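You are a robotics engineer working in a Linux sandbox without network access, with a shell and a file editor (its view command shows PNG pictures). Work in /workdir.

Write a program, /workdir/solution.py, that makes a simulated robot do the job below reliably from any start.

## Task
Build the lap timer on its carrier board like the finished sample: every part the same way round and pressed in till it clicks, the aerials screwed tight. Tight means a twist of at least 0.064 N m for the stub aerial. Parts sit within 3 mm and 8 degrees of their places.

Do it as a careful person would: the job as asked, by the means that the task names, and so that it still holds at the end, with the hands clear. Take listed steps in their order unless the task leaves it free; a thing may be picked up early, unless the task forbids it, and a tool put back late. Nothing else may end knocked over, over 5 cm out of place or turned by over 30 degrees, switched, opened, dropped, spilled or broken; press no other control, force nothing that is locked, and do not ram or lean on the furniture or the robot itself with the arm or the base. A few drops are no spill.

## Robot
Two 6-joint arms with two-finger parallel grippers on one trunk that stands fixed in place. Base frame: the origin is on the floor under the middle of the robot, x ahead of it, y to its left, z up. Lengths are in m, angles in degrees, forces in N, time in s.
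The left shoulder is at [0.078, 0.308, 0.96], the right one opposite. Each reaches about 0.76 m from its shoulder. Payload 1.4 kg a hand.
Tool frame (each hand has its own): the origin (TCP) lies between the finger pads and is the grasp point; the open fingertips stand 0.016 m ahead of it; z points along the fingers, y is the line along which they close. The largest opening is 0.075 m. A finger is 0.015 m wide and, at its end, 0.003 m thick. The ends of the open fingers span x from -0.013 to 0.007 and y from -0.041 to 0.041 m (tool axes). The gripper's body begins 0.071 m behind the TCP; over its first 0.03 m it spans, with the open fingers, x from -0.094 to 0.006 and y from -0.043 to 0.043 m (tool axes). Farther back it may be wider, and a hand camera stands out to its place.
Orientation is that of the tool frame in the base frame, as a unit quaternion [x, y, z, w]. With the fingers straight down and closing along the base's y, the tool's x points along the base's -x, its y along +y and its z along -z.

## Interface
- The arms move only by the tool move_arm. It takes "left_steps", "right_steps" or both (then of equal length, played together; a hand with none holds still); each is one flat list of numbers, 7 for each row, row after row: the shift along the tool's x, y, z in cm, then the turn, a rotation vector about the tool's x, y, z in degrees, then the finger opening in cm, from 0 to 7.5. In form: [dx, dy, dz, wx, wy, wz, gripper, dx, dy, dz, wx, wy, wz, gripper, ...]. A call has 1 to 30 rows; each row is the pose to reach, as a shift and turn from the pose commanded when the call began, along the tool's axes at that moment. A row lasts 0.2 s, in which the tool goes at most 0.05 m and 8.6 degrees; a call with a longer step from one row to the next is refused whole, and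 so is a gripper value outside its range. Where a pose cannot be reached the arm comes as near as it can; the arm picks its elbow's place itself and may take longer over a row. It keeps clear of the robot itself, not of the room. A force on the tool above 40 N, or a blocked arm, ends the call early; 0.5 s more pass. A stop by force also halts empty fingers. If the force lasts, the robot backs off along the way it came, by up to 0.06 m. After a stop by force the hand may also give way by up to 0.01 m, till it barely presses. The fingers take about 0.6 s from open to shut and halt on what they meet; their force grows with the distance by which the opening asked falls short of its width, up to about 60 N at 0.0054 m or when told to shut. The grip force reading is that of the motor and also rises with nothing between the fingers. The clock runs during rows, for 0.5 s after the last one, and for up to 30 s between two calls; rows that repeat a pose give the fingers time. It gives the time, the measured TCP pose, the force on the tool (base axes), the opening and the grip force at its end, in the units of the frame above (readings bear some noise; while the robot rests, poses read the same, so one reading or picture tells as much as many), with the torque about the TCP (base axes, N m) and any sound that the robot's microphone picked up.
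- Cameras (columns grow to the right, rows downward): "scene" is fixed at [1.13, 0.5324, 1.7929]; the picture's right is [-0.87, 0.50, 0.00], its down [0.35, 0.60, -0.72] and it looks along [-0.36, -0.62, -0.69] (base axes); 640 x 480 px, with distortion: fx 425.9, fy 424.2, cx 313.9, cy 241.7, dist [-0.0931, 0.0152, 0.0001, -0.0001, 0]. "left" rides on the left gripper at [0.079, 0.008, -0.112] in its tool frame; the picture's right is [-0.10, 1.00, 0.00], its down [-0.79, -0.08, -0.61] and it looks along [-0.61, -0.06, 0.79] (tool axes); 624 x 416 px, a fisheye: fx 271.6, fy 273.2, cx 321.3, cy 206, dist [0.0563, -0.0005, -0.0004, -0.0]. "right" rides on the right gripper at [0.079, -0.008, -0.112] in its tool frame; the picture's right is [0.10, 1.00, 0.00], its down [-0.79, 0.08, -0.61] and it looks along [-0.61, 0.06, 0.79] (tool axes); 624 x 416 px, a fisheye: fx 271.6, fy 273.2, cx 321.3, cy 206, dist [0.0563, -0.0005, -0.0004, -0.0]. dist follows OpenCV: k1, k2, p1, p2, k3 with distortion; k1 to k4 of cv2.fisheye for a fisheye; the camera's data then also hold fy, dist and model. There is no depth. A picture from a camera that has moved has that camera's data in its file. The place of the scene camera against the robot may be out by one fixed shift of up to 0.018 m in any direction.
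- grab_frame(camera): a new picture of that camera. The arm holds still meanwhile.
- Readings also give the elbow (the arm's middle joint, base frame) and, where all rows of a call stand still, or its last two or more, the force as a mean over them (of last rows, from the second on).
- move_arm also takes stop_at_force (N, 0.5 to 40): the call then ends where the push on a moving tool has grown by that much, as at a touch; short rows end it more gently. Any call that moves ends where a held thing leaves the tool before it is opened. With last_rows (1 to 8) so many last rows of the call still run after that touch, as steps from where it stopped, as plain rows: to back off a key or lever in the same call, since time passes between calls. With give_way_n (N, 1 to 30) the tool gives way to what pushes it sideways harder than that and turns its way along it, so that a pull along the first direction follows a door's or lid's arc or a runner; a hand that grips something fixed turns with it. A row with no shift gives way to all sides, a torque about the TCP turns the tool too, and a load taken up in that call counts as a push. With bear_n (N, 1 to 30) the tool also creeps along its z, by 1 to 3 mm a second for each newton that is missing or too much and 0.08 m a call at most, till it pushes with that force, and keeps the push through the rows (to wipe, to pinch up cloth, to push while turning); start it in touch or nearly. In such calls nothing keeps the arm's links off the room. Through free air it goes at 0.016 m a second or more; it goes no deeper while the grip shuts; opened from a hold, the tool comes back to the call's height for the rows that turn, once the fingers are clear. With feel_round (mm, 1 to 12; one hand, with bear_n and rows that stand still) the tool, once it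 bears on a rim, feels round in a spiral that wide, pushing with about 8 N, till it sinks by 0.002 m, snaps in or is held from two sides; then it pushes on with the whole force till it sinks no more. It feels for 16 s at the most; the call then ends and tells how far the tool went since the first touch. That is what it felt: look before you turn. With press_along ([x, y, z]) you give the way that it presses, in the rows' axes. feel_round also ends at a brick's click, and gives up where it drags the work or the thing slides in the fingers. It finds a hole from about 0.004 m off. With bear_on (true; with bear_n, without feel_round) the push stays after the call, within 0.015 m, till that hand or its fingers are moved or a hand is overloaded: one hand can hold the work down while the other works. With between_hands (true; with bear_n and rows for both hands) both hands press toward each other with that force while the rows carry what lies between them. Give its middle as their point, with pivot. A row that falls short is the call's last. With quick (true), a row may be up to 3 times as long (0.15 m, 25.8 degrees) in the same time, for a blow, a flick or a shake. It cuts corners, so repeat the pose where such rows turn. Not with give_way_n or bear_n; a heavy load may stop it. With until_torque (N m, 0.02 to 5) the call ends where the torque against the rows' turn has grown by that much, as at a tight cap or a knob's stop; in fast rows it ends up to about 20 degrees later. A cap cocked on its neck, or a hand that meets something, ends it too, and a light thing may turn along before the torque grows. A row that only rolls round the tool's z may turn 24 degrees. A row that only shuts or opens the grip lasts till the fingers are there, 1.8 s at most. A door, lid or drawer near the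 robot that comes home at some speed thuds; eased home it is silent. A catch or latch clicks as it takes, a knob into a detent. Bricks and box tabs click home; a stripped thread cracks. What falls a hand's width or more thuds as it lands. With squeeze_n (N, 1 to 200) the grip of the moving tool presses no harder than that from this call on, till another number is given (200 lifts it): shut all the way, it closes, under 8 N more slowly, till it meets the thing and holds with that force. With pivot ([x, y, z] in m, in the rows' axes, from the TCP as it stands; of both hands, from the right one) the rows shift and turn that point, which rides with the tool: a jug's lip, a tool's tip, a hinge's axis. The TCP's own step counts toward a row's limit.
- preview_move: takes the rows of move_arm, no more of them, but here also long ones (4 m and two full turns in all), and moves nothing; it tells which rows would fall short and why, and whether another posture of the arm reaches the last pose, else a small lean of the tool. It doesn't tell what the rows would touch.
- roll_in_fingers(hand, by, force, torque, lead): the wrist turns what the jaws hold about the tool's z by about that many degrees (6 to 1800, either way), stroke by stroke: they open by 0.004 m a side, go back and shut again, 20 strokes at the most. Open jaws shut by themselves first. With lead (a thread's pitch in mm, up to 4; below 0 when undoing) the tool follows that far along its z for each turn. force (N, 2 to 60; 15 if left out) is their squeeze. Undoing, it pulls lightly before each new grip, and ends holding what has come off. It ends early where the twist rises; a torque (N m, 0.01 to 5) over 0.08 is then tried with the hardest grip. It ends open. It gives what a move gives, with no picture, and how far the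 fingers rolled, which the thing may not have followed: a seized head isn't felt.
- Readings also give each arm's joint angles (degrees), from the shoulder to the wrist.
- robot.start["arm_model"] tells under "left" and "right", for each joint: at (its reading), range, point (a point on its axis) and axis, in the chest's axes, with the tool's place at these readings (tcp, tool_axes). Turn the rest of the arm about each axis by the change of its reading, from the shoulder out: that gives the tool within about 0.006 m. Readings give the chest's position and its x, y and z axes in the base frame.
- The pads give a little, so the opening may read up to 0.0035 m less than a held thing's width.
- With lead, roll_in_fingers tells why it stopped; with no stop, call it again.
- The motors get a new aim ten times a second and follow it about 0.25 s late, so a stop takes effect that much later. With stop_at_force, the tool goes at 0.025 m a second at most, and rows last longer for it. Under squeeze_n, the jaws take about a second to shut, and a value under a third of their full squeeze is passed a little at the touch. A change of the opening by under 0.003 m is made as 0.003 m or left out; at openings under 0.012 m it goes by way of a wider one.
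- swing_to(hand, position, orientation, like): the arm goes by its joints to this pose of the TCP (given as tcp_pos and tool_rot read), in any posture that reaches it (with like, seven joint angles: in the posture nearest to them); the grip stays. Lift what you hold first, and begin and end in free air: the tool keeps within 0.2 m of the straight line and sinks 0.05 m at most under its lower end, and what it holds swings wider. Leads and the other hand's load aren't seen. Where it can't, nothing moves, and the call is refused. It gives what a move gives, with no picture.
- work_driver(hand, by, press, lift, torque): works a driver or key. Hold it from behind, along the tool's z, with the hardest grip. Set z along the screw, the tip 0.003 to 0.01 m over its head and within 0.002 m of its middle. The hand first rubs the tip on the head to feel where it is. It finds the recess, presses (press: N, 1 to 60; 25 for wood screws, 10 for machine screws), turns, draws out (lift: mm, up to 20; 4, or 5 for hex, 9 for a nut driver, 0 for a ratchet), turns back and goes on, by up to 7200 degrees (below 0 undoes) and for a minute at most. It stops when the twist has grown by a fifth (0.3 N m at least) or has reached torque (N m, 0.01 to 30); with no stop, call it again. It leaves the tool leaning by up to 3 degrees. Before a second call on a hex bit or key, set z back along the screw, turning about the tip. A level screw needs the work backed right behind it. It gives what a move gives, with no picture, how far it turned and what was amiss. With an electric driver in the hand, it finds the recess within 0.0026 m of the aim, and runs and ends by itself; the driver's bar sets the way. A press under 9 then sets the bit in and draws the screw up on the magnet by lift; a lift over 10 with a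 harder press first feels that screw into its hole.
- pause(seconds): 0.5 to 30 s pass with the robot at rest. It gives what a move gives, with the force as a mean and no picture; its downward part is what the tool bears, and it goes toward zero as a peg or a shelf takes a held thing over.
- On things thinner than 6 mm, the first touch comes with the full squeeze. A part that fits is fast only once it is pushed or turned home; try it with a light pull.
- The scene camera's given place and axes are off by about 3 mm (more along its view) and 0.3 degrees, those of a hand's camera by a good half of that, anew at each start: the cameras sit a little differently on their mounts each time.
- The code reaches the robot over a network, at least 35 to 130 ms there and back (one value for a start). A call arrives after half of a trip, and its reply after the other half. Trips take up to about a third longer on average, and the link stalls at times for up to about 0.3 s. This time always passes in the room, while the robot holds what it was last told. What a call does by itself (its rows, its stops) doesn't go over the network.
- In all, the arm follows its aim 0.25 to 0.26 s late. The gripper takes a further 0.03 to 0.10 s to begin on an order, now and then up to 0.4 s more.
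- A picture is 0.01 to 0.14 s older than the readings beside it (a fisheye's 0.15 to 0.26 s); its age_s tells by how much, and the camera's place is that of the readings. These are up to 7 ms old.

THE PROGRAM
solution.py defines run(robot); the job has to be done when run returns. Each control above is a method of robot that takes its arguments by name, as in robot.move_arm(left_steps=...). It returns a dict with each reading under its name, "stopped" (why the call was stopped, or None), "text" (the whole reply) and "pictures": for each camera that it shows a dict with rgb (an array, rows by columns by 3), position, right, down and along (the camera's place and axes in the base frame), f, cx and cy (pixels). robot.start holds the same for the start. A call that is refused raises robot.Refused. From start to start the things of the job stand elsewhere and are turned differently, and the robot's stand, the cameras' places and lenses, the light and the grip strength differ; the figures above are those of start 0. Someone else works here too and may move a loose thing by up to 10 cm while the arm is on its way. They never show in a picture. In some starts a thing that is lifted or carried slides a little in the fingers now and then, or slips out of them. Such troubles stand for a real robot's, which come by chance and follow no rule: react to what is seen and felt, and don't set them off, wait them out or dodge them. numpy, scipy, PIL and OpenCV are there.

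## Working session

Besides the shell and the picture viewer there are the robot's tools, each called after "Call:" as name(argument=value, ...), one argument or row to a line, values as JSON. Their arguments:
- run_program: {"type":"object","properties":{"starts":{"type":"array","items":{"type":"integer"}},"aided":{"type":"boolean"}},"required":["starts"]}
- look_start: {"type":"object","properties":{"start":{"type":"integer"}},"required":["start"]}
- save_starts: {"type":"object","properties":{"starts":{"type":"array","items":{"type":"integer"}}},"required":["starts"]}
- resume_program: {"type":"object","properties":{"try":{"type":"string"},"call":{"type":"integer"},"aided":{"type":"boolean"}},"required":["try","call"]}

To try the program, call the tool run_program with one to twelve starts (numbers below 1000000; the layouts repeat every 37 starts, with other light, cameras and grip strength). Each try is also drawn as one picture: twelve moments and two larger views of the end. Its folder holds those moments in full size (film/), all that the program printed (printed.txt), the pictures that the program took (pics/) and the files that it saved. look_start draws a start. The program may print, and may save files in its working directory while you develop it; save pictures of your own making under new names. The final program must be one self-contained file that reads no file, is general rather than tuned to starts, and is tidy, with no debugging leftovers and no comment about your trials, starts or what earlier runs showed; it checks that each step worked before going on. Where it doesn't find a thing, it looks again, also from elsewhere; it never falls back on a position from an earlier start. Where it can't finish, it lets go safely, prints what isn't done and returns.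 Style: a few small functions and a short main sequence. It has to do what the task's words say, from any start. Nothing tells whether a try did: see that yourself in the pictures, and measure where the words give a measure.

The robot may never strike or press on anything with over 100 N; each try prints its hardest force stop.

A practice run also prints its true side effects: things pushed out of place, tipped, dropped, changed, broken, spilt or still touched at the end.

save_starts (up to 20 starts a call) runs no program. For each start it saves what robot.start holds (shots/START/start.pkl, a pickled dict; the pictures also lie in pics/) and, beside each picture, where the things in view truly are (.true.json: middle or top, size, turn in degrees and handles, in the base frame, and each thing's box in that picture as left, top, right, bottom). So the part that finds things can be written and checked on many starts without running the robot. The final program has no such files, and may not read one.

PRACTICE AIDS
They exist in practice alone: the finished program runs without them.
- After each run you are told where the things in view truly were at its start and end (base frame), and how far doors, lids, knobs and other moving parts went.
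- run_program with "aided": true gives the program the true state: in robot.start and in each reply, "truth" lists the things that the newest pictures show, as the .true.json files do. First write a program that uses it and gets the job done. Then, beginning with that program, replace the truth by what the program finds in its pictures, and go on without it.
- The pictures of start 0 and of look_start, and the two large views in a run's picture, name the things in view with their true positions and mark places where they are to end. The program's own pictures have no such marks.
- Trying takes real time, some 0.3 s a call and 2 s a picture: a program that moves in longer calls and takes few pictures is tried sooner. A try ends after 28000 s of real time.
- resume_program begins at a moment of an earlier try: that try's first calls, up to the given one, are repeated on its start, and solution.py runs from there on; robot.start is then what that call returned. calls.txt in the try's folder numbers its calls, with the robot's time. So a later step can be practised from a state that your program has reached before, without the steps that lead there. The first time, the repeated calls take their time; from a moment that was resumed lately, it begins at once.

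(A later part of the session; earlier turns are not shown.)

```bash
cd /workdir; cat src/b_models.py; cat dev/hooks.py dev/full.py; cat seg.sh; cat sm.py
```

```text
# ---------------------------------------------------------------- the carrier, the bench, the parts, the hand

BLACK, DARK, GREY, SILVER, WHITE = (28, 28, 30), (38, 36, 38), (120, 120, 120), (180, 180, 182), (195, 195, 196)
RED, GREEN, GOLD, BOARD = (190, 48, 42), (70, 180, 86), (165, 130, 52), (42, 92, 60)
ORANGE, YELLOW, BRICK, MAROON = (204, 106, 55), (182, 150, 38), (135, 38, 30), (95, 16, 14)
PURPLE, NAVY, BLUE, STEEL = (88, 52, 135), (28, 52, 115), (66, 132, 175), (138, 136, 142)
WOOD, PINK, PLANK, SLATE = (183, 155, 106), (197, 140, 158), (173, 149, 116), (130, 130, 132)
CARRIER_HEIGHT = 771.6
BENCH = -11.6
ROWS = (-81, -27, 27, 81)


def socket(x, y, length, width, low=0.0):
    walls = [box(x + s * (length - 1.5) / 2, y, 1.5, width, low, low + 6.8, GREY, WHITE) for s in (1, -1)]
    walls += [box(x, y + s * (width - 1.5) / 2, length - 3, 1.5, low, low + 6.8, GREY, WHITE) for s in (1, -1)]
    for wall in walls:
        wall.colours[wall.normals[:, :2] @ (wall.corners.mean(0)[:2] - [x, y]) < -.5] = 74
    return walls + [box(x, y, length - 1.5, width - 1.5, low, low + .3, (45, 45, 45))]


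def legend(x, y, length, width, colour=(115, 150, 132)):
    return [box(x, y, length, width, 0, .05, colour)]


def bay(x, y, length, width, spacing, far, near):
    """The two sockets of a module and the print round them."""
    solids = socket(x + spacing, y, 8.05, far + 3.6) + socket(x - spacing, y, 8.05, near + 3.6)
    for s in (1, -1):
        solids += legend(x + s * (length + 3) / 2, y, .6, width + 3, WHITE)
        solids += legend(x, y + s * (width + 3) / 2, length + 3, .6, WHITE)
    return solids + legend(x, y, 4.5, min(width - 3, 29))


def carrier():
    solids = [box(0, 0, 140.6, 219.6, -2, 0, BOARD), box(0, 0, 146.3, 225.6, BENCH, -2, (68, 70, 84))]
    for y in ROWS:
        solids += bay(30, y, 28, 24, 10, 18, 11)
        solids += [rod(58, y, 11, 0, 5.9, GOLD, sides=6), rod(58, y, 5.5, 0, 10.8, GOLD, sides=10)]
    solids += bay(-32, 4, 48, 22, 19, 16, 10) + bay(-10, -44, 26, 40, 9, 26, 14) + bay(-10, -93, 24, 20, 8, 15, 9)
    solids += socket(58, 54, 12.6, 14.6) + socket(58, -54, 13.6, 13.6)
    for y, colour in ((-32, RED), (-61, GREEN)):
        solids += [box(-50, y, 11.8, 11.8, 0, 4.8, colour), rod(-50, y, 3.9, 0, 8.5, DARK, sides=8)]
    solids += [box(-50, -93, 12.8, 12.8, 0, 6.7, (100, 98, 108)), rod(-50, -93, 6, 0, 16, GREY, sides=10)]
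    for x in (-14, -50):
        solids += [box(x, 68, 19, 72, 0, 1.8, DARK), box(x, 33.6, 19, 3.2, 0, 13.8, DARK, RED),
                   box(x, 102.4, 19, 3.2, 0, 13.8, DARK),
                   box(x, 53.2, 2.3, 9.6, 0, 1.9, RED), box(x, 53.2, 9.6, 2.3, 0, 1.9, RED)]
        solids += [box(x + a, 68 + b, 2.7, 7.6, 0, 10.8, DARK) for a in (10.9, -10.9) for b in (23.7, -23.7)]
    solids += [rod(x, y, 6, 0, 1.5, GREY, sides=8) for x in (66, -66) for y in (105.5, -105.5)]
    for words in ((45, 54, 4, 15), (45, -54, 3.5, 19), (-62, -32, 5, 18), (-62, -61, 4.5, 19), (-64, -91, 5, 19),
                  (-66, 67, 4.5, 52)):
        solids += legend(*words)
    return solids


def module(length, width, spacing, far, near, colour, strip):
    """A module's two headers, its board and its white strip, which marks the +x end."""
    x, along, across = strip
    return [box(spacing, 0, 4.5, far, 0, 6.4, BLACK), box(-spacing, 0, 4.5, near, 0, 6.4, BLACK),
            box(0, 0, length, width, 6.4, 8, colour), box(x, 0, along, across, 6.4, 8.2, WHITE)]


@dataclass(eq=False)
class Kind:
    """A sort of part. Its origin is the middle of its underside; a cell's is its minus end."""
    name: str
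    solids: list
    seats: list       # its poses on the finished board
    size: tuple
    symmetry: int     # how many turns about z look and fit alike
    holds: tuple      # heights at which it may be gripped
    floor: float      # how low the fingertips may reach on it when it goes in
    rim: float        # how far over its seat it rests when it misses
    lean: tuple       # how far it is tipped along x and y to hook an edge into its socket; below 0 if it has the hole
    round: bool = True
    guises: tuple = ()  # what else it may look like

    @cached_property
    def bulk(self):
        """Points all through it, about its middle."""
        points = (np.indices((11, 11, 11)).reshape(3, -1).T - 5) / 11 * self.size
        inside = [((points + [0, 0, self.size[2] / 2]) @ s.normals.T <= s.offsets).all(1) for s in self.solids]
        return points[np.any(inside, 0)]


def key_cap(name, colour, y):
    """Between the fingers a cap lies in shade, and its glossy top turns dark or grey."""
    side, tops = np.multiply(colour, .75), (np.multiply(colour, .3), np.multiply(colour, .25) + 80)
    return Kind(name, [rod(0, 0, 15, 0, 11, colour), rod(0, 0, 4.4, -.1, 5, BLACK)], [at(-50, y, 4.8)], (15, 15, 11),
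                24, (7,), -1, 3.7, (-5, -5), guises=[[rod(0, 0, 15, 0, 11, tuple(side), tuple(top))] for top in tops])


LOGGER_SOCKETS = socket(8, 0, 8.05, 17.7, 8.1) + socket(-8, 0, 8.05, 11.7, 8.1)
FINS = [box(-3, y * 3.53, 17.2, 1.15, 8, 16, MAROON, BRICK) for y in range(-2, 3)]
RECEIVER = Kind('video receiver', module(28, 24, 10, 18, 11, BLACK, (11.66, 3.3, 20))
                + [box(-2.05, 0, 21.3, 22.1, 8, 15, SILVER), box(4.4, 0, 5, 17, 8, 15.1, ORANGE)],
                [at(30, y) for y in ROWS], (28, 24, 15), 1, (7.2,), .8, 6.8, (8, 4), False)
PROCESSOR = Kind('processor', module(48, 22, 19, 16, 10, BOARD, (19, 4.15, 16.4)) + LOGGER_SOCKETS
                 + [box(-20.1, 0, 6.8, 8.3, 8, 10.8, STEEL), box(.4, 0, 8.7, 8.7, 8, 9, BLACK)],
                 [at(-32, 4)], (48, 22, 14.9), 1, (7.2,), .8, 6.8, (7, 4), False)
LOGGER = Kind('logger', module(24, 22, 8, 15, 9, PURPLE, (9.3, 3.3, 18.7))
              + [box(-2.16, 0, 16.5, 20.8, 8, 13, STEEL), box(-2, 0, 11, 13.1, 8, 13.1, PURPLE)],
              [at(-32, 4, 8.1)], (24, 22, 13), 1, (7.2,), .8, 6.8, (8, 4), False)
DISPLAY = Kind('display', module(26, 40, 9, 26, 14, NAVY, (10.6, 3.1, 28.5)) + [box(-2.3, 0, 20, 38.9, 8, 14, BLACK)],
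               [at(-10, -44)], (26, 40, 14), 1, (7.2,), .8, 6.8, (8, 4), False)
POWER = Kind('power module', module(24, 20, 8, 15, 9, BRICK, (9.1, 3.3, 16.6)) + FINS + [box(-3, 0, 17.2, 14, 8, 10, MAROON)],
             [at(-10, -93)], (24, 20, 16), 1, (7.2,), .8, 6.8, (8, 4), False)
BUZZER = Kind('buzzer', [box(0, 0, 10.2, 10.2, 0, 5.9, BLACK), rod(0, 0, 16, 5.9, 17, DARK), rod(0, 0, 3.3, 7, 17.1, GREY)],
              [at(58, -54)], (16, 16, 17), 4, (14,), 8.5, 6.8, (6, 6))
FUSE = Kind('fuse', [box(0, 0, 9, 11, 0, 6.8, DARK), box(0, 0, 12, 14, 6.8, 20, YELLOW),
                     box(0, 0, 7.3, 9.6, 19, 20.1, WHITE)],
            [at(58, 54)], (12, 14, 20), 2, (15.5,), 8.5, 6.8, (6, 6), False)
CELL = Kind('cell', [rod(0, 0, 18, 0, 53.9, BLUE), rod(0, 0, 18.1, 53.9, 64.2, RED), rod(0, 0, 7, 60, 65.5, SILVER)],
            [at(x, 100.5, 10.8) @ turn('x', 90) for x in (-14, -50)], (18, 18, 65), 24, (32.5,), -1, 12, (0, 4))
AERIAL = Kind('stub aerial', [rod(0, 0, 11.4, 0, 8.15, GOLD), rod(0, 0, 5.5, -.1, 5, BLACK),
                              rod(0, 0, 13, 8.15, 47.6, DARK), rod(0, 0, 7.5, 40, 50, DARK)],
              [at(58, y, 5.9) for y in ROWS], (13, 13, 50), 24, (27, 40), 10, 4.9, (-4, -4))
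STOP_CAP, START_CAP = (key_cap(*cap) for cap in (('red key cap', RED, -32), ('green key cap', GREEN, -61)))
KNOB = Kind('menu knob', [rod(0, 0, 20, 0, 16, (165, 152, 140), (152, 150, 154)), rod(0, 0, 6.5, -.1, 5, BLACK)],
            [at(-50, -93, 8)], (20, 20, 16), 24, (9,), -1, 8, (-5, -5),
            guises=[[rod(0, 0, 18.6, 15, 16, (grey, grey, grey + 6))] for grey in (40, 110, 180)])  # it mirrors
KINDS = (FUSE, BUZZER, AERIAL, RECEIVER, POWER, DISPLAY, PROCESSOR, LOGGER, CELL, KNOB, START_CAP, STOP_CAP)


def kit_tray():
    solids = [box(-38, 234, 203, 168, 0, 10, PLANK)] + [rod(42, y, 5, 0, 16, SILVER) for y in (168, 212, 256, 300)]
    for x in (-16, -68):
        solids += [box(x, 234, 18.5, 64, 0, 12, PLANK)]
        solids += [box(x + a, 234 + b, 2.6, 8, 0, 21, PLANK) for a in (10.7, -10.7) for b in (24, -24)]
    return moved(at(z=BENCH), solids)


CARRIER = carrier()
TABLE = box(20.5, -176, 400, 1050, -32, BENCH, (90, 60, 45), WOOD)
LEDGE = box(20.5, 449, 400, 200, -50, -32, SLATE)  # the lower table at the bench's left end
MAT = [box(-77.5, -290, 128, 280, BENCH, BENCH + 6, PINK)]
TRAY = kit_tray()
SAMPLE = moved(at(97.4, -300.2, -1.5), CARRIER + [s for k in KINDS for seat in k.seats for s in moved(seat, k.solids)])
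SIGN = [rod(168, -143, 72, BENCH, 2, DARK), box(170, -143, 30, 110, BENCH, 130, DARK)]
SCALE, DRONE = box(180, 250, 172, 152, BENCH, 8, DARK), box(200, -520, 190, 170, BENCH, 90, DARK)
BIN = box(60, 450, 394, 146, -32, -2, DARK)
FIXTURES = SAMPLE + SIGN + [SCALE, DRONE, BIN]

# Cross-sections of a finger from tip to root: tool z, front x, back x, thickness.
FINGER = np.array([(16, 5, -6, 3), (-13, 6.6, -30.7, 7), (-38, 7, -55, 17), (-48, 7, -95, 23), (-71, 7, -95, 24)])


def finger_rings(opening, side):
    return np.array([[(x, side * (opening / 2 + y), z) for x, y in ((front, .4), (front, t), (back, t), (back, .5))]
                     for z, front, back, t in FINGER])


def hand_solids(opening):
    rings = [finger_rings(opening, side) for side in (1, -1)]
    pieces = [hull(np.r_[r[i], r[i + 1]], DARK) for i in range(len(FINGER) - 1) for r in rings]
    return pieces + [box(-44, 0, 100, 86, -101, -69, DARK)]


import pickle,time,sys,traceback,copy
np.set_printoptions(precision=1,suppress=True,linewidth=200,legacy='1.25')
LOG=dict(views=[],states={},fits=[]);T0=time.time()
class Proxy:
    def __init__(s,r): s.r=r;s.start=r.start;s.Refused=r.Refused;s.n=0;s.last=r.start;s.truth=None
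    def __getattr__(s,k):
        f=getattr(s.r,k)
        def g(**kw):
            s.n+=1
            try: r=f(**kw)
            except s.Refused as e: say('   REFUSED',k,str(e)[:200]);raise
            if 'time' in r: s.last=r
            if r.get('truth'): s.truth=r['truth']
            ex={a:b for a,b in r.items() if ('out of reach' in a or a in('stopped','heard')) and b}
            if ex: say('   <%s>'%k,str(ex)[:260])
            return r
        return g
PX=[None];BENCHES=[None]
TR=open('trace.txt','w')
def say(*a): print('[%d %.0f %.0f/%.0f]'%(PX[0].n,PX[0].last['time'],time.time()-T0,time.process_time()),*a,flush=True,file=TR)
def wrap(cls,name,after=None,before=None):
    f=getattr(cls,name) if cls else globals()[name]
    def g(*a,**k):
        c=before(*a,**k) if before else None
        r=f(*a,**k)
        if after: after(r,c,*a,**k)
        return r
    setattr(cls,name,g) if cls else globals().__setitem__(name,g)
def hd(h): return 'p%.0f y%.0f l%.0f'%(np.degrees(np.arcsin(-h[2,0])),np.degrees(np.arctan2(-h[0,1],h[1,1])),np.degrees(np.arcsin(h[2,1])))
def pd(p): return '%s %s yaw %.0f tilt %.0f q%.2f'%(p.kind.name,p.middle,np.degrees(np.arctan2(*(p.pose[1::-1,0] if abs(p.pose[2,2])>.7 else p.pose[1::-1,2]))),np.degrees(np.arccos(np.clip(p.pose[2,2],-1,1))),p.quality)
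def wgap(a,b): return np.r_[origin(b)-origin(a),Rotation.from_matrix(b[:3,:3]@a[:3,:3].T).as_rotvec(degrees=True)]
def snap_parts(P): return [(KINDS.index(p.kind),p.pose,p.quality,p.turned) for p in P]
def pose_of(new,old):
    a,b=new[0].corners,old[0].corners;R=Rotation.align_vectors(a-a.mean(0),b-b.mean(0))[0].as_matrix();return frame(R,a.mean(0)-R@b.mean(0))
def light(d):
    v=d.pop('view',None)
    if v: d.update(camera=v.camera,mount=v.mount,opening=v.opening,joints=v.joints,information=v.information)
    return d
def _look(v,c,s):
    if len(LOG['views'])>8: light(LOG['views'][-8])
    b=BENCHES[0];LOG['views'].append(dict(n=PX[0].n,arm=s.name,view=v,cam0=v.camera,truth=PX[0].truth,base=s.rig.base,carrier=b.carrier,loose=snap_parts(b.loose),fitted=snap_parts(b.fitted),tray=pose_of(b.tray,TRAY),mat=pose_of(b.mat,MAT)))
wrap(Arm,'look',_look)
def _locate(r,c,s,view,part,guess,prior,*a,**k):
    LOG['fits'].append(dict(view=len(LOG['views'])-1,kind=KINDS.index(part.kind),start=c,guess=guess,prior=prior,pose=r[1],match=r[0]))
    say('   locate v%d m%.2f'%(len(LOG['views'])-1,r[0]),'moved',wgap(c,r[1]),'reg',None if view.information is None else wgap(LOG['views'][-1]['cam0']@inv(view.mount),view.tool))
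wrap(Bench,'locate',_locate,lambda s,view,part,*a,**k:part.pose)
wrap(Bench,'scan',lambda r,c,s,v,centre,radius:say(' scan v%d'%(len(LOG['views'])-1),centre,[pd(p) for p in s.loose if p not in c] if radius<100 else [p.kind.name[:9] for p in s.loose if p not in c]),lambda s,*a:list(s.loose))
wrap(Hold,'take',lambda r,c,s:say('  taken w%.1f'%s.arm.width,'slip',gap(s.planned,s.grasp.pose)),lambda s:say(' take',pd(s.part),s.arm.name,hd(s.part.pose@s.grasp.pose),'cost %.1f'%s.grasp.cost))
wrap(Planner,'best_seat',lambda r,c,s,arm,g,w:say('  goal SEAT',None if r is None else (hd(s.seat@r@g),'slack %.0f'%arm.slack(s.seat@r@g))))
wrap(Planner,'best_stage',lambda r,c,s,arm,g,w:say('  goal stage',None if r is None else (origin(r),hd(r@g),'slack %.0f'%arm.slack(r@g))))
wrap(Hold,'comes_free',lambda r,c,s:say('   FREE',r,'%.1f'%(s.arm.pose[2,3]-c)),lambda s:s.arm.pose[2,3])
wrap(Hold,'abandon',None,lambda s,p:say('  ABANDON w%.1f'%s.arm.width,origin(s.arm.pose)))
wrap(Hold,'find',lambda r,c,s,v:LOG.__setitem__('last',r))
wrap(Bench,'search',None,lambda s,k,a:say(' SEARCH',k.name,a))
wrap(None,'in_the_way',lambda r,c,*a:r and say(' BLOCKER',pd(r),a[-1]))
def print(*a,file=None,**k):
    import builtins
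    if file: return builtins.print(*a,file=file,**k)
    e=sys.exc_info()[1]
    say('TROUBLE' if e else 'RESULT',*a,'' if e is None or isinstance(e,Trouble) else 'Error '+traceback.format_exc()[-900:])
    if not e: builtins.print(*a)
    elif not isinstance(e,(Trouble,PX[0].Refused)):
        LOG['bugs']=LOG.get('bugs',0)+1
        if LOG['bugs']>2: raise e
def truth_near(b,p):
    T=[t for t in PX[0].truth or [] if t['name']==NAMES[KINDS.index(p.kind)]]
    t=min(T,key=lambda t:norm(put(b.rig.base,np.multiply(t['centre'],1e3))-p.middle),default=None)
    return t and (put(b.rig.base,np.multiply(t['centre'],1e3)),t['yaw'],t['tilt'])
NAMES=['yellow fuse','round buzzer','stub aerial','video receiver module','red power module','blue display module','green processor module','purple logger module','round cell','menu knob','green key cap','red key cap']
def off(h,pose,seat): return gap(h.bench.carrier@at(*origin(seat)),pose@inv(seat)@at(*origin(seat)))
def felt(f): return off(f.hold,inv(f.hold.drift)@f.arm.pose@inv(f.hold.grasp.pose),f.seat)
def _sight(r,c,s,resting=None,**k):
    seat=min(s.kind.seats,key=lambda t:norm(origin(t)-origin(s.part.pose)));m,raw=LOG['last']
    if norm(origin(seat)-origin(s.part.pose))<35 and 'spin_trust' not in k:
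        seat=min((seat@turn('z',a*360/s.kind.symmetry) for a in range(s.kind.symmetry)),key=lambda t:norm(off(s,s.part.pose,t)[3:]))
        say('   AT' if resting is None else '   ON',off(s,s.part.pose,seat),'raw',off(s,raw,seat),'slip',gap(s.planned,s.grasp.pose),'m%.2f'%m,'' if resting is None else 'want z%.1f'%off(s,resting,seat)[2])
    if s.kind is BUZZER: say('   SPIN',pd(s.part),truth_near(s.bench,s.part))
wrap(Hold,'sight',_sight)
wrap(Fitting,'hook',lambda r,c,s,w,aim:say('   HOOKED',w.sum(0)[:2],aim[:2],felt(s)))
wrap(Fitting,'press',lambda r,c,s,*a:say('   PUSH',a[0],r,felt(s)))
wrap(Fastening,'screw',lambda r,c,s,a:say('   SCREWED',r,a,'%.0f'%s.hold.part.turned,truth_near(s.hold.bench,s.hold.part)))
wrap(Fitting,'stroke',lambda r,c,s,a,f,**k:say('   STROKE',a,f,'%.0f'%s.hold.part.turned,'w%.1f'%s.arm.width,'stud',put(s.hold.drift@s.hold.bench.carrier,s.centre)-s.centre,'hand',c,truth_near(s.hold.bench,s.hold.part)),lambda s,*a,**k:wgap(s.hand(),s.arm.pose) if isinstance(s,Fastening) else 0)
wrap(Planner,'best_swing',lambda r,c,s:say('  FASTEN',r[0].name,hd(s.seat@r[1].pose),origin(r[1].pose),r[2],'slack %.0f'%r[0].slack(s.seat@r[1].pose)))
wrap(Fastening,'sight_carrier',lambda r,c,s:r or say('   NO CARRIER'))
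wrap(Fastening,'review',lambda r,c,s:say('  REVIEW',s.hold.part in s.hold.bench.fitted))
wrap(Fitting,'sits',lambda r,c,s,p:say('   SITS',r,s.offset(p)))
wrap(Arm,'lower',lambda r,c,s,p,h,t=False:say('   lower',h,int(t),r,'lag',(s.lag*10)))
wrap(Bench,'look',lambda r,c,s,*a:say('   CARRIER',gap(np.eye(4),s.carrier)) if c is not s.carrier else 0,lambda s,*a:s.carrier)
ARMKEYS=('errors','tcp_sightings','opening','load','aim','lag','stopped','lens')
def save_state(b,**extra):
    LOG['states'][PX[0].n]=copy.deepcopy(dict(base=b.rig.base,arms=[{k:(vars(a)[k] if k!='lens' else dict(f=a.lens.focal[0],fy=a.lens.focal[1],cx=a.lens.centre[0],cy=a.lens.centre[1],dist=a.lens.dist)) for k in ARMKEYS} for a in b.rig.arms],sightings=[b.rig.sightings[a] for a in b.rig.arms],carrier=b.carrier,failures=b.failures,missed=snap_parts(b.missed),loose=snap_parts(b.loose),fitted=snap_parts(b.fitted),tray=pose_of(b.tray,TRAY),mat=pose_of(b.mat,MAT),extra=extra,time=PX[0].last['time']))
def restore(robot,folder,n):
    d=pickle.load(open(f'/workdir/runs/{folder}/log.pkl','rb'))['states'][n]
    rig=Rig.__new__(Rig);rig.robot=robot;rig.time=0;rig.heard='';rig.base=d['base'];arms=[]
    for (name,side),x in zip((('right',-1),('left',1)),d['arms']):
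        a=Arm.__new__(Arm);vars(a).update(x,rig=rig,name=name,side=side);a.lens=Lens(dict(x['lens'],rgb=np.zeros((416,624,3))));a.joints=a.aim;a.width=a.opening;a.heard='';arms.append(a)
        if name+'_tcp_pos' in robot.start: a.note(robot.start)
    rig.arms=tuple(arms);rig.sightings=dict(zip(arms,d['sightings']));b=BENCHES[0]=Bench(rig)
    b.loose,b.fitted=([Part(KINDS[k],*p) for k,*p in d[w]] for w in('loose','fitted'));b.tray,b.mat=(moved(d[k] if d[k].ndim>1 else at(*d[k]),S) for k,S in(('tray',TRAY),('mat',MAT)));b.carrier=d['carrier'];b.failures=d['failures'];b.missed=[Part(KINDS[k],*p) for k,*p in d['missed']];b.update();robot.n=n;b.extra=d.get('extra',{})
    return b
def find_state(robot):
    import glob
    for f in sorted(glob.glob('/workdir/runs/0[2-9]*/calls.txt'))[::-1]:
        for l in open(f):
            w=l.split()
            if len(w)>2 and w[0].isdigit() and abs(float(w[1])-robot.start['time'])<.06:
                try:
                    b=restore(robot,f.split('/')[-2],int(w[0]))
                    if max(np.abs(a.aim-a.joints).max() for a in b.rig.arms)<4: say('RESUMED',f,w[0]);return b,f.split('/')[-2],int(w[0])
                except (KeyError,FileNotFoundError): pass
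def dump(b):
    V=[light(d) for d in LOG['views']]
    save_state(b);rig=b.rig
    pickle.dump(dict(LOG,views=V,base=rig.base,lens={a.name:dict(f=a.lens.focal[0],fy=a.lens.focal[1],cx=a.lens.centre[0],cy=a.lens.centre[1],dist=a.lens.dist) for a in rig.arms},errors={a.name:a.errors for a in rig.arms},tcp={a.name:a.tcp_sightings for a in rig.arms},sightings={a.name:rig.sightings[a] for a in rig.arms}),open('log.pkl','wb'))
wrap(None,'install',None,lambda b,k,seat,a:say('INSTALL',k.name,origin(seat)))
wrap(None,'advance',None,lambda b,*a:save_state(b))
wrap(Bench,'__init__',lambda r,c,s,rig:BENCHES.__setitem__(0,s))
def begin(robot):
    b=Bench(Rig(robot))
    for arm in b.rig.arms: b.rig.calibrate(arm);b.survey(arm)
    for p in b.loose: say('   ',pd(p))
    return b
_run=run
def run(robot):
    robot=PX[0]=Proxy(robot)
    try: globals().get('main',_run)(robot)
    except Exception: say(traceback.format_exc());print(traceback.format_exc()[-400:])
    finally: import resource;say('END',resource.getrusage(0).ru_maxrss//1024,'MB');dump(BENCHES[0])
def _follow(r,c,s,path,**k):
    L=PX[0].last
    if s.opening==0: LOG['twist']='tz %.2f F %s'%(L[s.name+'_ft_torque'][2],np.array(L[s.name+'_contact_force']))+' Tfull '+str(L[s.name+'_ft_torque'])
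wrap(Arm,'follow',_follow)
wrap(Fitting,'stroke',lambda r,c,s,*a,**k:say('   TWIST',LOG.get('twist'),'arm',put(inv(s.arm.rig.base),s.centre)[:2]-put(inv(s.arm.rig.base),origin(s.arm.pose))[:2]))
wrap(Planner,'best_drag',lambda r,c,s,p,w:say('  DRAG',pd(p),r[0].name,hd(p.pose@r[1].pose),w))
PATIENCE=3500
#!/bin/bash
# seg.sh start from to [exclude] [width]
awk -v a=$2 -v b=$3 '{n=substr($1,2)+0; if($1 ~ /^\[[0-9]+$/ && n>=a && n<=b) print}' runs/${RUN:-030}_start$1/trace.txt | grep -vE "locate|${4:-zzzz}" | sed -E 's/^\[([0-9]+) [0-9]+ [0-9\/]+\] +/\1 /; s/ +/ /g; s/\[ /[/g; s/; the commanded pose is now the measured one//; s/hand out of reach, approached as far as the arm can/OOR/; s/\(1 is at the shoulder\)//; s/array//; s/ (the readings are from after the stop)//; s/the force on the tool passed its limit/LIMIT/' | cut -c1-${5:-200}
"""sm.py RUN [start]: one line per seat"""
import sys,re,glob
for f in sorted(glob.glob(f'runs/{int(sys.argv[1]):03d}_start{sys.argv[2] if len(sys.argv)>2 else "*"}/trace.txt'),key=lambda f:int(f.split('start')[1].split('/')[0])):
    print('==',f.split('/')[1],end='');out=[];t0=None
    for l in open(f):
        m=re.match(r'\[(\d+) (\d+) (\d+)/(\d+)\] +(.*)',l)
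        if not m: continue
        n,t,w,c,r=m.groups()
        if r.startswith('INSTALL'): out.append([f'{n}@{t} '+r[8:].split('[')[0].split()[-1 if 'module' not in r and 'cap' not in r else 0][:5]])
        elif r.startswith('END'): out.append([f'END {n} calls {t}s wall {w} cpu {c}'])
        elif not out: continue
        elif r.startswith('take '): out[-1].append('T'+re.search(r' p(-?\d+)',r).group(1))
        elif r.startswith('goal stage'): out[-1].append('>st')
        elif r.startswith('goal SEAT'): out[-1].append('>'+(re.search(r"p(-?\d+)",r).group(1) if 'None' not in r else 'None'))
        elif r.startswith('HOOKED'): out[-1].append('h')
        elif r.startswith('PUSH'): w=r.split();out[-1].append(('!' if w[1]=='21' else '!!') if w[2]=='True' else '' if w[1]=='21' else 'x')
        elif r.startswith('SCREWED'): out[-1].append('S' if 'True' in r[:14] else 'S?')
        elif r.startswith('FREE False'): out[-1].append('(held)')
        elif r.startswith('TROUBLE'): out[-1].append(f'[{n} '+re.sub(r'^TROUBLE (the )?(stub aerial|video receiver|power module|\w+) ','',r).strip()[:22]+']')
        elif r.startswith(('SEARCH','BLOCKER','CARRIER','REFUSED','DRAG')): out[-1].append(r[:4])
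        elif r.startswith('<'):
            if 'left the' in r or 'thud' in r or 'limit' in r or 'reach' in r or 'crack' in r: out[-1].append(f'<{n} '+' '.join(k for k in('left the','thud','limit','reach','crack') if k in r)+'>')
    print('\n  '+'\n  '.join(' '.join(x for x in o if x) for o in out if len(o)>1 or 'END' in o[0]))
```

```bash
cd /workdir; export OMP_NUM_THREADS=1 OPENBLAS_NUM_THREADS=1; python sm.py 30 | cut -c1-330 | awk 'length($0)>48 || /==/ || /END/'
```

```text
== 030_start562
  42@82 fuse T-10 >st [65 is not where it was] T40 >40 h x !!
  1003@2019 displ T-0 >st T40 >40 h x x T24 CARR [1069 did not get down to th] DRAG [1079 lay badly and was drag] [1083 is not where it was] SEAR DRAG [1103 lay badly and was drag] DRAG [1114 lay badly and was drag] DRAG [1123 did not get down to th] DRAG [1134 lay badly and was drag] DRAG [1145 lay badly and was drag] T37 >st T
  END 1399 calls 3179s wall 7263 cpu 998
== 030_start566
  958@2035 displ DRAG [969 lay badly and was drag] T43 >st T25 >25 h !
  END 1235 calls 2660s wall 5869 cpu 518
== 030_start567
  127@317 aeria T-25 [136 did not get down to th] T-24 >65 h S
  689@1372 aeria BLOC T-0 >st T10 >st T-25 >65 h S
  974@1985 recei SEAR [993 cannot be reached wher] [997 is not where it was] SEAR T22 >st T30 >30 h !
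  1092@2504 displ T35 >35 h h h h x >st [1167 did not go into its so] T51 >50 h h x DRAG [1227 lay badly and was drag] [1231 is not where it was] DRAG [1241 lay badly and was drag] DRAG [1251 lay badly and was drag] [1255 is not where it was] [1259 is not where it was] DRAG [1270 lay badly and was drag] T29 >30 h !
  1296@3221 proce BLOC T11 [1311 does not hold the menu] T-0 >st T25 >25 h !
  END 1420 calls 3534s wall 8174 cpu 1437
== 030_start569
  87@224 buzze T55 >55 CARR h >st [123 cannot go in as it is ] DRAG [134 lay badly and was drag] DRAG [144 lay badly and was drag] DRAG [154 lay badly and was drag] DRAG [164 lay badly and was drag] DRAG [175 lay badly and was drag] DRAG [186 lay badly and was drag] DRAG [196 lay badly and was drag] DRAG [206 lay badly and was d
  258@727 aeria T25 >st T-10 >st T-25 >65 CARR h CARR S
  524@1171 aeria T-25 >65 h h h [588 does not hold the stub] [590 cannot be reached wher] T45 >st T-30 <618 left the> [623 does not hold the stub] T-30 >60 h S
  857@1802 aeria BLOC T15 >st T15 >st T-30 >60 h (held) h CARR [944 does not hold the stub] [946 cannot be reached wher] [948 cannot be reached wher] [950 cannot be reached wher] [952 cannot be reached wher] [954 cannot be reached wher] [956 cannot be reached wher] [958 cannot be reached wher] [960 cannot be reached wher] [962 c
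  964@2074 aeria CARR [966 cannot be reached wher] [968 cannot be reached wher] [970 cannot be reached wher] [972 cannot be reached wher] [974 cannot be reached wher] [976 cannot be reached wher] [978 cannot be reached wher] [980 cannot be reached wher] [982 cannot be reached wher] [984 cannot be reached wher] [986 cannot be rea
  1110@2501 recei T50 >50 h <1136 limit> >st [1146 arm was stopped on its] T50 >50 h h !
  1184@2654 recei DRAG [1194 lay badly and was drag] DRAG <1201 limit> [1206 lay badly and was drag] [1210 is not where it was] DRAG [1220 lay badly and was drag] DRAG [1230 lay badly and was drag] DRAG [1239 did not get down to th] [1243 is not where it was] DRAG [1252 did not get down to th] [1256 is not where it was] SEAR [12
  1317@3359 power T40 [1326 does not lie as it did] T40 >40 h h h x
  END 1380 calls 3513s wall 7709 cpu 1432
== 030_start571
  42@78 fuse T44 [52 does not lie as it did] [56 is not where it was] SEAR [106 loose fuse was found]
  323@941 aeria T-2 >st T-30 >60 h [377 does not hold the stub] CARR <440 reach> CARR [449 does not hold the stub] S
  728@1678 aeria [733 is not where it was] T36 >st T-25 CARR >65 h S
  1305@3074 cell T37 [1313 does not lie as it did] [1317 is not where it was] T34 [1326 did not get down to th] [1330 is not where it was] DRAG [1341 lay badly and was drag] T45 (held) [1353 does not come up] DRAG [1363 lay badly and was drag] DRAG [1374 lay badly and was drag] T26 [1383 did not get down to th] DRAG [1393 lay ba
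  END 1501 calls 3541s wall 7841 cpu 1237
== 030_start572
  42@79 fuse T25 >st T-35 >55 h <87 limit> >st [97 arm was stopped on its] T40 >40 h <122 limit> (held) <126 limit> <130 limit> <135 limit> <138 limit> [140 arm was stopped on its] x T45 CARR <156 limit> <161 limit> [163 did not get down to th] <164 limit> [166 arm was stopped on its] <167 limit> [169 arm was stopped on its] <17
  394@829 aeria T-5 >st T-40 >50 h <437 limit reach> <440 limit> <443 limit> <446 limit> <450 limit> <453 limit> <456 limit> [458 arm was stopped on its] <459 limit> <463 limit> <466 limit> [470 arm was stopped on its] T50 [480 does not hold the stub] T-35 >55 h h h (held) h >st [551 did not go onto its st] T-35 >55 h h h h >st 
  721@1663 aeria DRAG [733 did not get down to th] [737 is not where it was] [742 is not where it was] [746 is not where it was] T49 >st T-35 >55 h S
  1259@3008 power T20 >20 h x x T17 >st T-37 >st T-0 >st T50 >50 h !
  1373@3268 displ T25 [1381 does not lie as it did] T50 >50 h x h !
  END 1504 calls 3556s wall 8396 cpu 1104
== 030_start574
  END 1064 calls 2258s wall 5226 cpu 369
== 030_start577
  131@322 aeria T-30 >60 h h <170 reach> <173 limit> <177 limit> <182 limit> <185 limit> [187 arm was stopped on its] <188 limit> CARR [195 arm was stopped on its] CARR <203 limit> <204 limit> <205 limit> S? T45 [219 did not get down to th] T40 [229 does not lie as it did] [233 is not where it was] T50 (held) [246 does not come 
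  294@908 aeria T40 [305 does not hold the stub] <306 limit> [308 arm was stopped on its] <309 limit> [311 arm was stopped on its] <312 limit> [314 arm was stopped on its] <315 limit> [317 arm was stopped on its] [321 is not where it was] T-10 >st T-40 >50 h CARR <366 limit> <370 limit> <373 limit> <376 limit> [378 arm was stopp
  441@1270 aeria <442 limit> [444 arm was stopped on its] <445 limit> [447 arm was stopped on its] [451 is not where it was] T15 [460 did not get down to th] T-10 [469 did not get down to th] T-0 [480 does not hold the stub] DRAG <487 thud> [491 lay badly and was drag] [495 is not where it was] T35 (held) [508 does not come up] 
  552@1695 aeria DRAG [561 did not get down to th] DRAG [570 did not get down to th] T29 (held) [583 does not come up] DRAG [592 did not get down to th] DRAG [601 did not get down to th] T45 [610 did not get down to th] DRAG [619 did not get down to th] DRAG [628 did not get down to th] T30 [637 did not get down to th] DRAG [646
  871@2489 displ T25 >25 >st [894 has shifted in the fin] T50 >50 h x h !!
  978@2742 logge T-0 >st T15 >15 h h h h >st [1068 did not go into its so] T45 >45 h !
  1173@3170 green T-10 >st T-10 >-10 h x >st [1225 key cap has shifted in] T50 >-40 h x h x h x h x >st [1304 key cap did not go int] T-40 >50 h x h x h x h x >st [1383 key cap did not go int]
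  END 1384 calls 3660s wall 8320 cpu 1522
== 030_start579
  278@665 aeria T30 >st T-25 >65 <316 limit> <318 limit> h h h [363 does not hold the stub] [367 is not where it was] T40 >st T-30 >60 h [429 does not hold the stub] <442 limit> [449 does not hold the stub] CARR CARR [471 does not hold the stub] CARR [475 is not where it was] [479 is not where it was] DRAG CARR [488 did not get 
  668@1684 aeria [673 is not where it was] [677 is not where it was] [679 cannot be reached wher] [683 is not where it was] [687 is not where it was] [691 is not where it was] [695 is not where it was] SEAR [731 cannot be reached wher] [736 is not where it was] SEAR [743 is not where it was] SEAR CARR CARR [749 is not where it w
  1144@3375 cell [1148 is not where it was] [1150 cannot be reached wher] [1152 cannot be reached wher] [1154 cannot be reached wher] [1156 cannot be reached wher] [1158 cannot be reached wher] [1160 cannot be reached wher] [1162 cannot be reached wher] [1164 cannot be reached wher] [1166 cannot be reached wher] [1168 cannot be 
  END 1171 calls 3513s wall 8386 cpu 1978
== 030_start581
  778@1642 recei T-0 [786 does not lie as it did] T0 >st T30 >30 h !
  873@1877 displ DRAG [883 lay badly and was drag] T20 >st T31 >30 h !
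  1128@2425 knob T-5 >-5 h <1152 limit> x h h h >st [1205 knob did not go into i] T-5 [1213 knob does not lie as i] T-5 >9 h h h h >st >st [1284 knob did not go into i] [1288 knob is not where it w] T15 [1298 does not hold the menu] [1302 knob is not where it w] SEAR [1332 knob is not where it w] SEAR [1361 knob is not where it 
  1419@3126 knob SEAR [1450 knob is not where it w] [1454 knob is not where it w] [1458 knob is not where it w] SEAR [1488 knob is not where it w] SEAR [1531 loose menu knob was fo]
  1531@3414 knob SEAR [1552 knob is not where it w] SEAR [1596 knob is not where it w]
  END 1597 calls 3613s wall 7739 cpu 807
== 030_start585
  407@850 aeria T28 >st T-35 >55 h CARR <453 limit> <456 limit> <460 limit> <464 limit> [466 arm was stopped on its] S
  866@1776 power [871 is not where it was] T5 >5 h x h h h !
  1127@2321 knob T40 >40 h x >st [1159 knob has shifted in th] T-0 [1170 does not hold the menu] T0 >0 h x h x h h <1236 limit> x <1247 limit> x x x x x x x x x x x
  1354@2797 knob x x x x x x <1420 limit> x T15 >15 h !!
  END 1455 calls 3020s wall 6618 cpu 457
== 030_start588
  481@1049 aeria T45 [492 does not hold the stub] [496 is not where it was] SEAR [512 cannot be reached wher] [516 is not where it was] T15 [526 does not hold the stub] [530 is not where it was] [532 cannot be reached wher] BLOC [538 is not where it was] T15 [546 does not lie as it did] [550 is not where it was] [554 is not wher
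  636@1875 recei T15 >15 >st [658 cannot go in as it is ] T40 >40 h !
  977@2578 knob T5 >5 h h h h >st [1048 knob did not go into i] T5 >5 h !
  1074@2764 aeria SEAR [1112 loose stub aerial was ]
  1112@2856 aeria SEAR [1123 cannot be reached wher] [1127 is not where it was] BLOC [1133 is not where it was] SEAR [1170 loose stub aerial was ]
  END 1171 calls 3026s wall 6966 cpu 1108
```

```bash
cd /workdir; ./seg.sh 581 1128 1215 "scan|lag" 190; echo; ./seg.sh 585 1127 1262 "scan|lag" 190
```

```text
1128 INSTALL menu knob [-50. -93. 8.]
1131 take menu knob [-101.4 -115.1 -3.5] yaw -1 tilt 0 q0.78 right p-5 y134 l0 cost 1.4
1138 FREE True 9.4
1140 taken w18.3 slip [1.2 0.1 0.4 0. -2. -0. ]
1140 goal SEAT ('p-5 y135 l0', 'slack 12')
1143 AT [3.2 -0.7 11.4 -7.4 -8.8 -0.6] raw [3.1 -0.7 11.1 -8. -9.4 -0.7] slip [1.6 0.3 0.6 0. -2.8 -0.1] m0.73 
1146 ON [0.1 1.6 7.2 -7. -7.6 0.2] raw [-0.4 2. 5.5 -7.5 -8. 0. ] slip [0.8 0.6 1.8 0.1 -3.4 -0.2] m0.69 want z8.5
1150 HOOKED [1.5 -1.3] [-0.6 0.5] [-3.7 0.9 6.2 -0.5 0.4 0. ]
1151 PUSH 21 False [-1.7 0.8 6.8 -0.3 -0.4 0. ]
1152 <move_arm> {'stopped': 'stopped in row 19 (right hand): LIMIT at 40 N (the readings are from after the stop)'}
1154 PUSH 28 False [-12.9 8.2 -9.5 1.1 -0.3 1. ]
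1155 AT [-12. 7.4 -11. 1.5 0.4 1.3] raw [-12. 7.4 -10.8 2.1 0.9 1.4] slip [-2.6 0.4 -0.2 0. -2.6 -0.1] m0.67 
1155 SITS False [14.1 -11. 1.5]
1157 FREE True 8.3
1160 AT [-1.8 -1.3 16.6 6.1 7.9 -0.1] raw [-1.8 -1.3 16.6 6.1 7.9 -0. ] slip [-2.5 0.6 -0.1 0. -2.6 -0.1] m0.56 
1163 ON [-2.1 -6.2 5.2 5.3 7.5 -0.3] raw [-3.1 -5.5 3.6 4.6 6.8 -0.4] slip [-3.4 0.4 1.6 0.1 -3.6 -0.2] m0.67 want z8.5
1167 HOOKED [-1.5 1.3] [-2. 1.7] [-14.2 1.3 -8.5 0.1 3.2 -0.1]
1168 AT [-15.2 2.6 -9.1 0.5 3.1 -0. ] raw [-15.1 2.6 -9. 0.7 3.2 -0.1] slip [-3.5 0.3 1.6 0. -3.4 -0.2] m0.60 
1168 SITS False [15.4 -9.1 3.1]
1170 FREE True 8.7
1173 AT [-0.3 2.2 11.1 -7. -8.5 -0.1] raw [-0.4 2.3 10.5 -7.6 -9.2 -0.1] slip [-3.4 0.3 1.5 -0.1 -4.3 -0.2] m0.67 
1176 ON [0.8 -0.6 6.2 -7.2 -7.7 -0.3] raw [0.3 -0.2 4.5 -7.6 -8.2 -0.3] slip [-3.6 0.1 1.7 -0.1 -4.9 -0.2] m0.73 want z8.5
1180 HOOKED [1.5 -1.3] [-2. 1.7] [-13. 1.4 -9.7 -0.3 2.9 -0. ]
1181 AT [-13.9 3. -8.7 -0.3 3.4 0.2] raw [-13.9 3. -8.7 -0. 3.6 0.2] slip [-3.8 0. 1.7 -0.2 -4.6 -0.2] m0.63 
1181 SITS False [14.2 -8.7 3.4]
1183 FREE True 7.1
1186 AT [-5.5 -3.8 14.9 5.4 8.2 0.1] raw [-5.6 -3.7 14.7 5. 8. 0.1] slip [-3.5 0.2 1.8 -0.2 -4.8 -0.2] m0.53 
1189 ON [2.8 -0.9 7.7 6.9 6.8 -0.1] raw [1.7 0.1 6. 6.8 6.6 -0.1] slip [-5. 0.1 3.2 -0.2 -5. -0.3] m0.75 want z8.5
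1193 HOOKED [-1.5 1.3] [-0.6 0.5] [-13.5 -0.4 -10. 0.1 3.4 -0.3]
1194 AT [-9.5 5. -7.9 0.7 2.1 -0.1] raw [-9.5 5. -7.9 0.5 2. -0.1] slip [-5.3 0.3 2.9 -0.1 -5.2 -0.3] m0.68 
1194 SITS False [10.7 -7.9 2.2]
1196 FREE True 9.1
1196 ABANDON w18.2 [-67.1 -84.4 25.6]
1198 FREE True 8.8
1198 goal stage (([-105. , -394. , -5.5]), 'p0 y-105 l0', 'slack 27')
1205 TROUBLE the menu knob did not go into its socket 
1207 take menu knob [-109.9 -404.3 2.5] yaw 2 tilt 0 q0.33 right p-5 y-118 l-0 cost 1.5
1210 ABANDON w29.5 [-110.4 -405.1 38.4]
1213 TROUBLE the menu knob does not lie as it did 
1215 take menu knob [-110.4 -405.7 2.6] yaw -5 tilt 0 q0.30 right p-5 y100 l0 cost 1.5

1127 INSTALL menu knob [-50. -93. 8.]
1129 take menu knob [-26.4 308.4 6.4] yaw 18 tilt 0 q0.58 left p40 y-42 l-0 cost 3.4
1136 FREE True 9.2
1138 taken w18.8 slip [1.9 -0.4 -1.3 -0.2 0.9 0.1]
1138 goal SEAT ('p40 y-60 l0', 'slack 15')
1141 AT [2.2 -1.8 9.2 -8.1 -5.2 0.5] raw [3. -3.3 8.9 -7.9 -5. 0.5] slip [1.6 -0.7 -1.8 -0.2 0.6 0. ] m0.74 
1144 ON [-1.5 4.3 6.1 -8.2 -4.8 0.5] raw [0.3 1.1 5.6 -8.2 -5. 0.4] slip [0.1 -0.9 0.8 -0.2 0.7 -0.1] m0.74 want z8.5
1148 HOOKED [1. -1.7] [0.4 -0.7] [0.9 3. 7.8 0.3 -0.3 0.1]
1149 PUSH 21 False [2.3 0.5 8.8 -0.5 -0.6 0.1]
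1150 PUSH 28 False [5.3 -5.5 -3.8 -1.4 -1. -0. ]
1151 ABANDON w18.4 [-62.7 -93.5 22.4]
1153 FREE True 7.7
1153 goal stage (([-143. , -30. , -11.5]), 'p40 y-59 l0', 'slack 29')
1159 TROUBLE the menu knob has shifted in the fingers 
1162 take menu knob [-132.4 -44.4 -3.5] yaw 10 tilt 0 q0.45 right p-0 y40 l0 cost 0.8
1167 ABANDON w15.4 [-137.6 -42. 7.3]
1170 TROUBLE the hand does not hold the menu knob squarely 
1172 take menu knob [-132.3 -44.2 -3.5] yaw -10 tilt 0 q0.44 right p0 y-70 l-0 cost 0.8
1179 FREE True 8.1
1181 taken w18.5 slip [-1.7 -0.1 -0.7 0. -0.3 -0. ]
1181 goal SEAT ('p0 y119 l0', 'slack 28')
1184 AT [5.6 1.3 12.2 7.9 5.9 0.5] raw [5.5 1.4 12.2 8.1 6.3 0.4] slip [-1.4 0.1 -0.5 0.1 -0.3 -0. ] m0.34 
1187 ON [1.5 -1.2 6.9 -1.5 0.3 -0.2] raw [0.7 -0.4 5.2 -4.5 -0.7 -0.2] slip [-0. 0.4 0.4 -0.4 -11.4 -0.1] m0.54 want z8.5
1191 HOOKED [-1.2 1.6] [-0.5 0.7] [-0.2 -1.1 5.3 -0.4 0.2 -0.3]
1192 PUSH 21 False [3.1 -2. 6.9 -0.2 -0.5 -0.4]
1193 PUSH 28 False [2.9 0.4 3.4 -0. -0.9 0. ]
1194 AT [1.7 1. 5.8 -7.4 -5.3 -0.1] raw [1.9 0.5 6. -10.8 -6.9 -0.2] slip [3.6 0.4 3.3 -0.6 -20.1 -0.1] m0.51 
1194 SITS False [1.9 5.8 9.1]
1196 FREE True 7.8
1199 AT [1.3 1. 14.2 8.1 6.2 -0.4] raw [1.3 1. 14.3 8.4 6.5 -0.5] slip [3.1 -0.2 2.8 -0.5 -19.6 -0.2] m0.63 
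1202 ON [3. -0.7 7.8 8.1 5.8 -0. ] raw [1.4 1.6 6.4 8.1 5.9 -0.1] slip [0.7 -0.2 4.7 -0.5 -19.5 -0.2] m0.69 want z8.5
1206 HOOKED [-1.2 1.6] [-1.5 2.1] [0.9 1.1 7.4 -0. -0.5 -0.5]
1207 PUSH 21 False [1.5 0.7 7.7 -0.1 -0.6 -0.4]
1208 PUSH 28 False [-4.1 5.6 -2.2 1.2 1.2 -0.1]
1209 AT [-5.2 6.5 -4.1 2. 1.4 -0.1] raw [-5.2 6.6 -4.1 2.3 1.5 -0.1] slip [-0. -0.4 3.8 -0.6 -19.1 -0.2] m0.64 
1209 SITS False [8.3 -4.1 2.4]
1211 FREE True 7.2
1214 AT [1.7 2.2 12.1 8.5 6.3 -0. ] raw [1.5 2.5 12. 9.1 6.6 -0.1] slip [0.3 -0.4 4.1 -0.6 -18.5 -0.2] m0.67 
1217 ON [1. -1.1 4.6 8.6 6.3 -0.2] raw [-0.7 1.3 3.1 9.3 6.8 -0.2] slip [-1.8 -0.1 5.9 -0.6 -17.6 -0.3] m0.60 want z8.5
1221 HOOKED [-1.2 1.6] [0.6 -0.8] [-11.3 0.6 -3.4 0.1 2.6 -0.2]
1222 AT [-13.7 3.4 -4.1 0.4 2.8 -0.1] raw [-13.7 3.5 -4.2 0.2 2.7 -0.1] slip [-2.2 -0.1 5. -0.6 -17.7 -0.2] m0.60 
1222 SITS False [14.1 -4.1 2.9]
1224 FREE True 8.9
1227 AT [-3.6 1.4 10.6 -7.8 -5.4 0.2] raw [-3.7 1.4 10.6 -7.6 -5.3 0.2] slip [-2.1 -0. 5.2 -0.6 -17.5 -0.2] m0.59 
1230 ON [-4.9 -3.5 5.3 -8.2 -5. 0. ] raw [-5.7 -2.4 3.6 -8.1 -5. -0. ] slip [-3.5 -0.1 6.8 -0.6 -17.5 -0.3] m0.66 want z8.5
1234 HOOKED [1.2 -1.6] [-0.5 0.7] [-1.9 -3.6 2.7 -1.2 0.3 -0.4]
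1235 PUSH 21 False [2.2 -1.8 3.1 -0. -0.2 -0.4]
1236 <move_arm> {'stopped': 'stopped in row 15 (right hand): LIMIT at 40 N (the readings are from after the stop)'}
1238 PUSH 28 False [-1.2 3.4 -2.2 -0.2 2.9 -0.2]
1239 AT [-0.3 2.8 -2.2 -0.5 3. -0.1] raw [-0.5 3.1 -2.6 -1.3 2.6 -0. ] slip [-3.4 0.1 6.5 -0.6 -17.8 -0.3] m0.43 
1239 SITS True [2.8 -2.2 3.1]
1242 FASTEN right p0 y118 l0 [-0. 0. 18.5] 0 slack 28
1247 <move_arm> {'stopped': 'stopped in row 7 (right hand): LIMIT at 40 N (the readings are from after the stop)'}
1249 PUSH 30 False [-38.9 -7.4 -34.2 -1. 8.4 -0.7]
1254 SITS True [1.5 3.7 2.6]
1254 REVIEW True
1254 FASTEN right p5 y58 l0 [0.5 0.9 21. ] 0 slack 32
1259 PUSH 30 False [-3.7 -1.6 -5.3 -0.5 0.8 -0.1]
```

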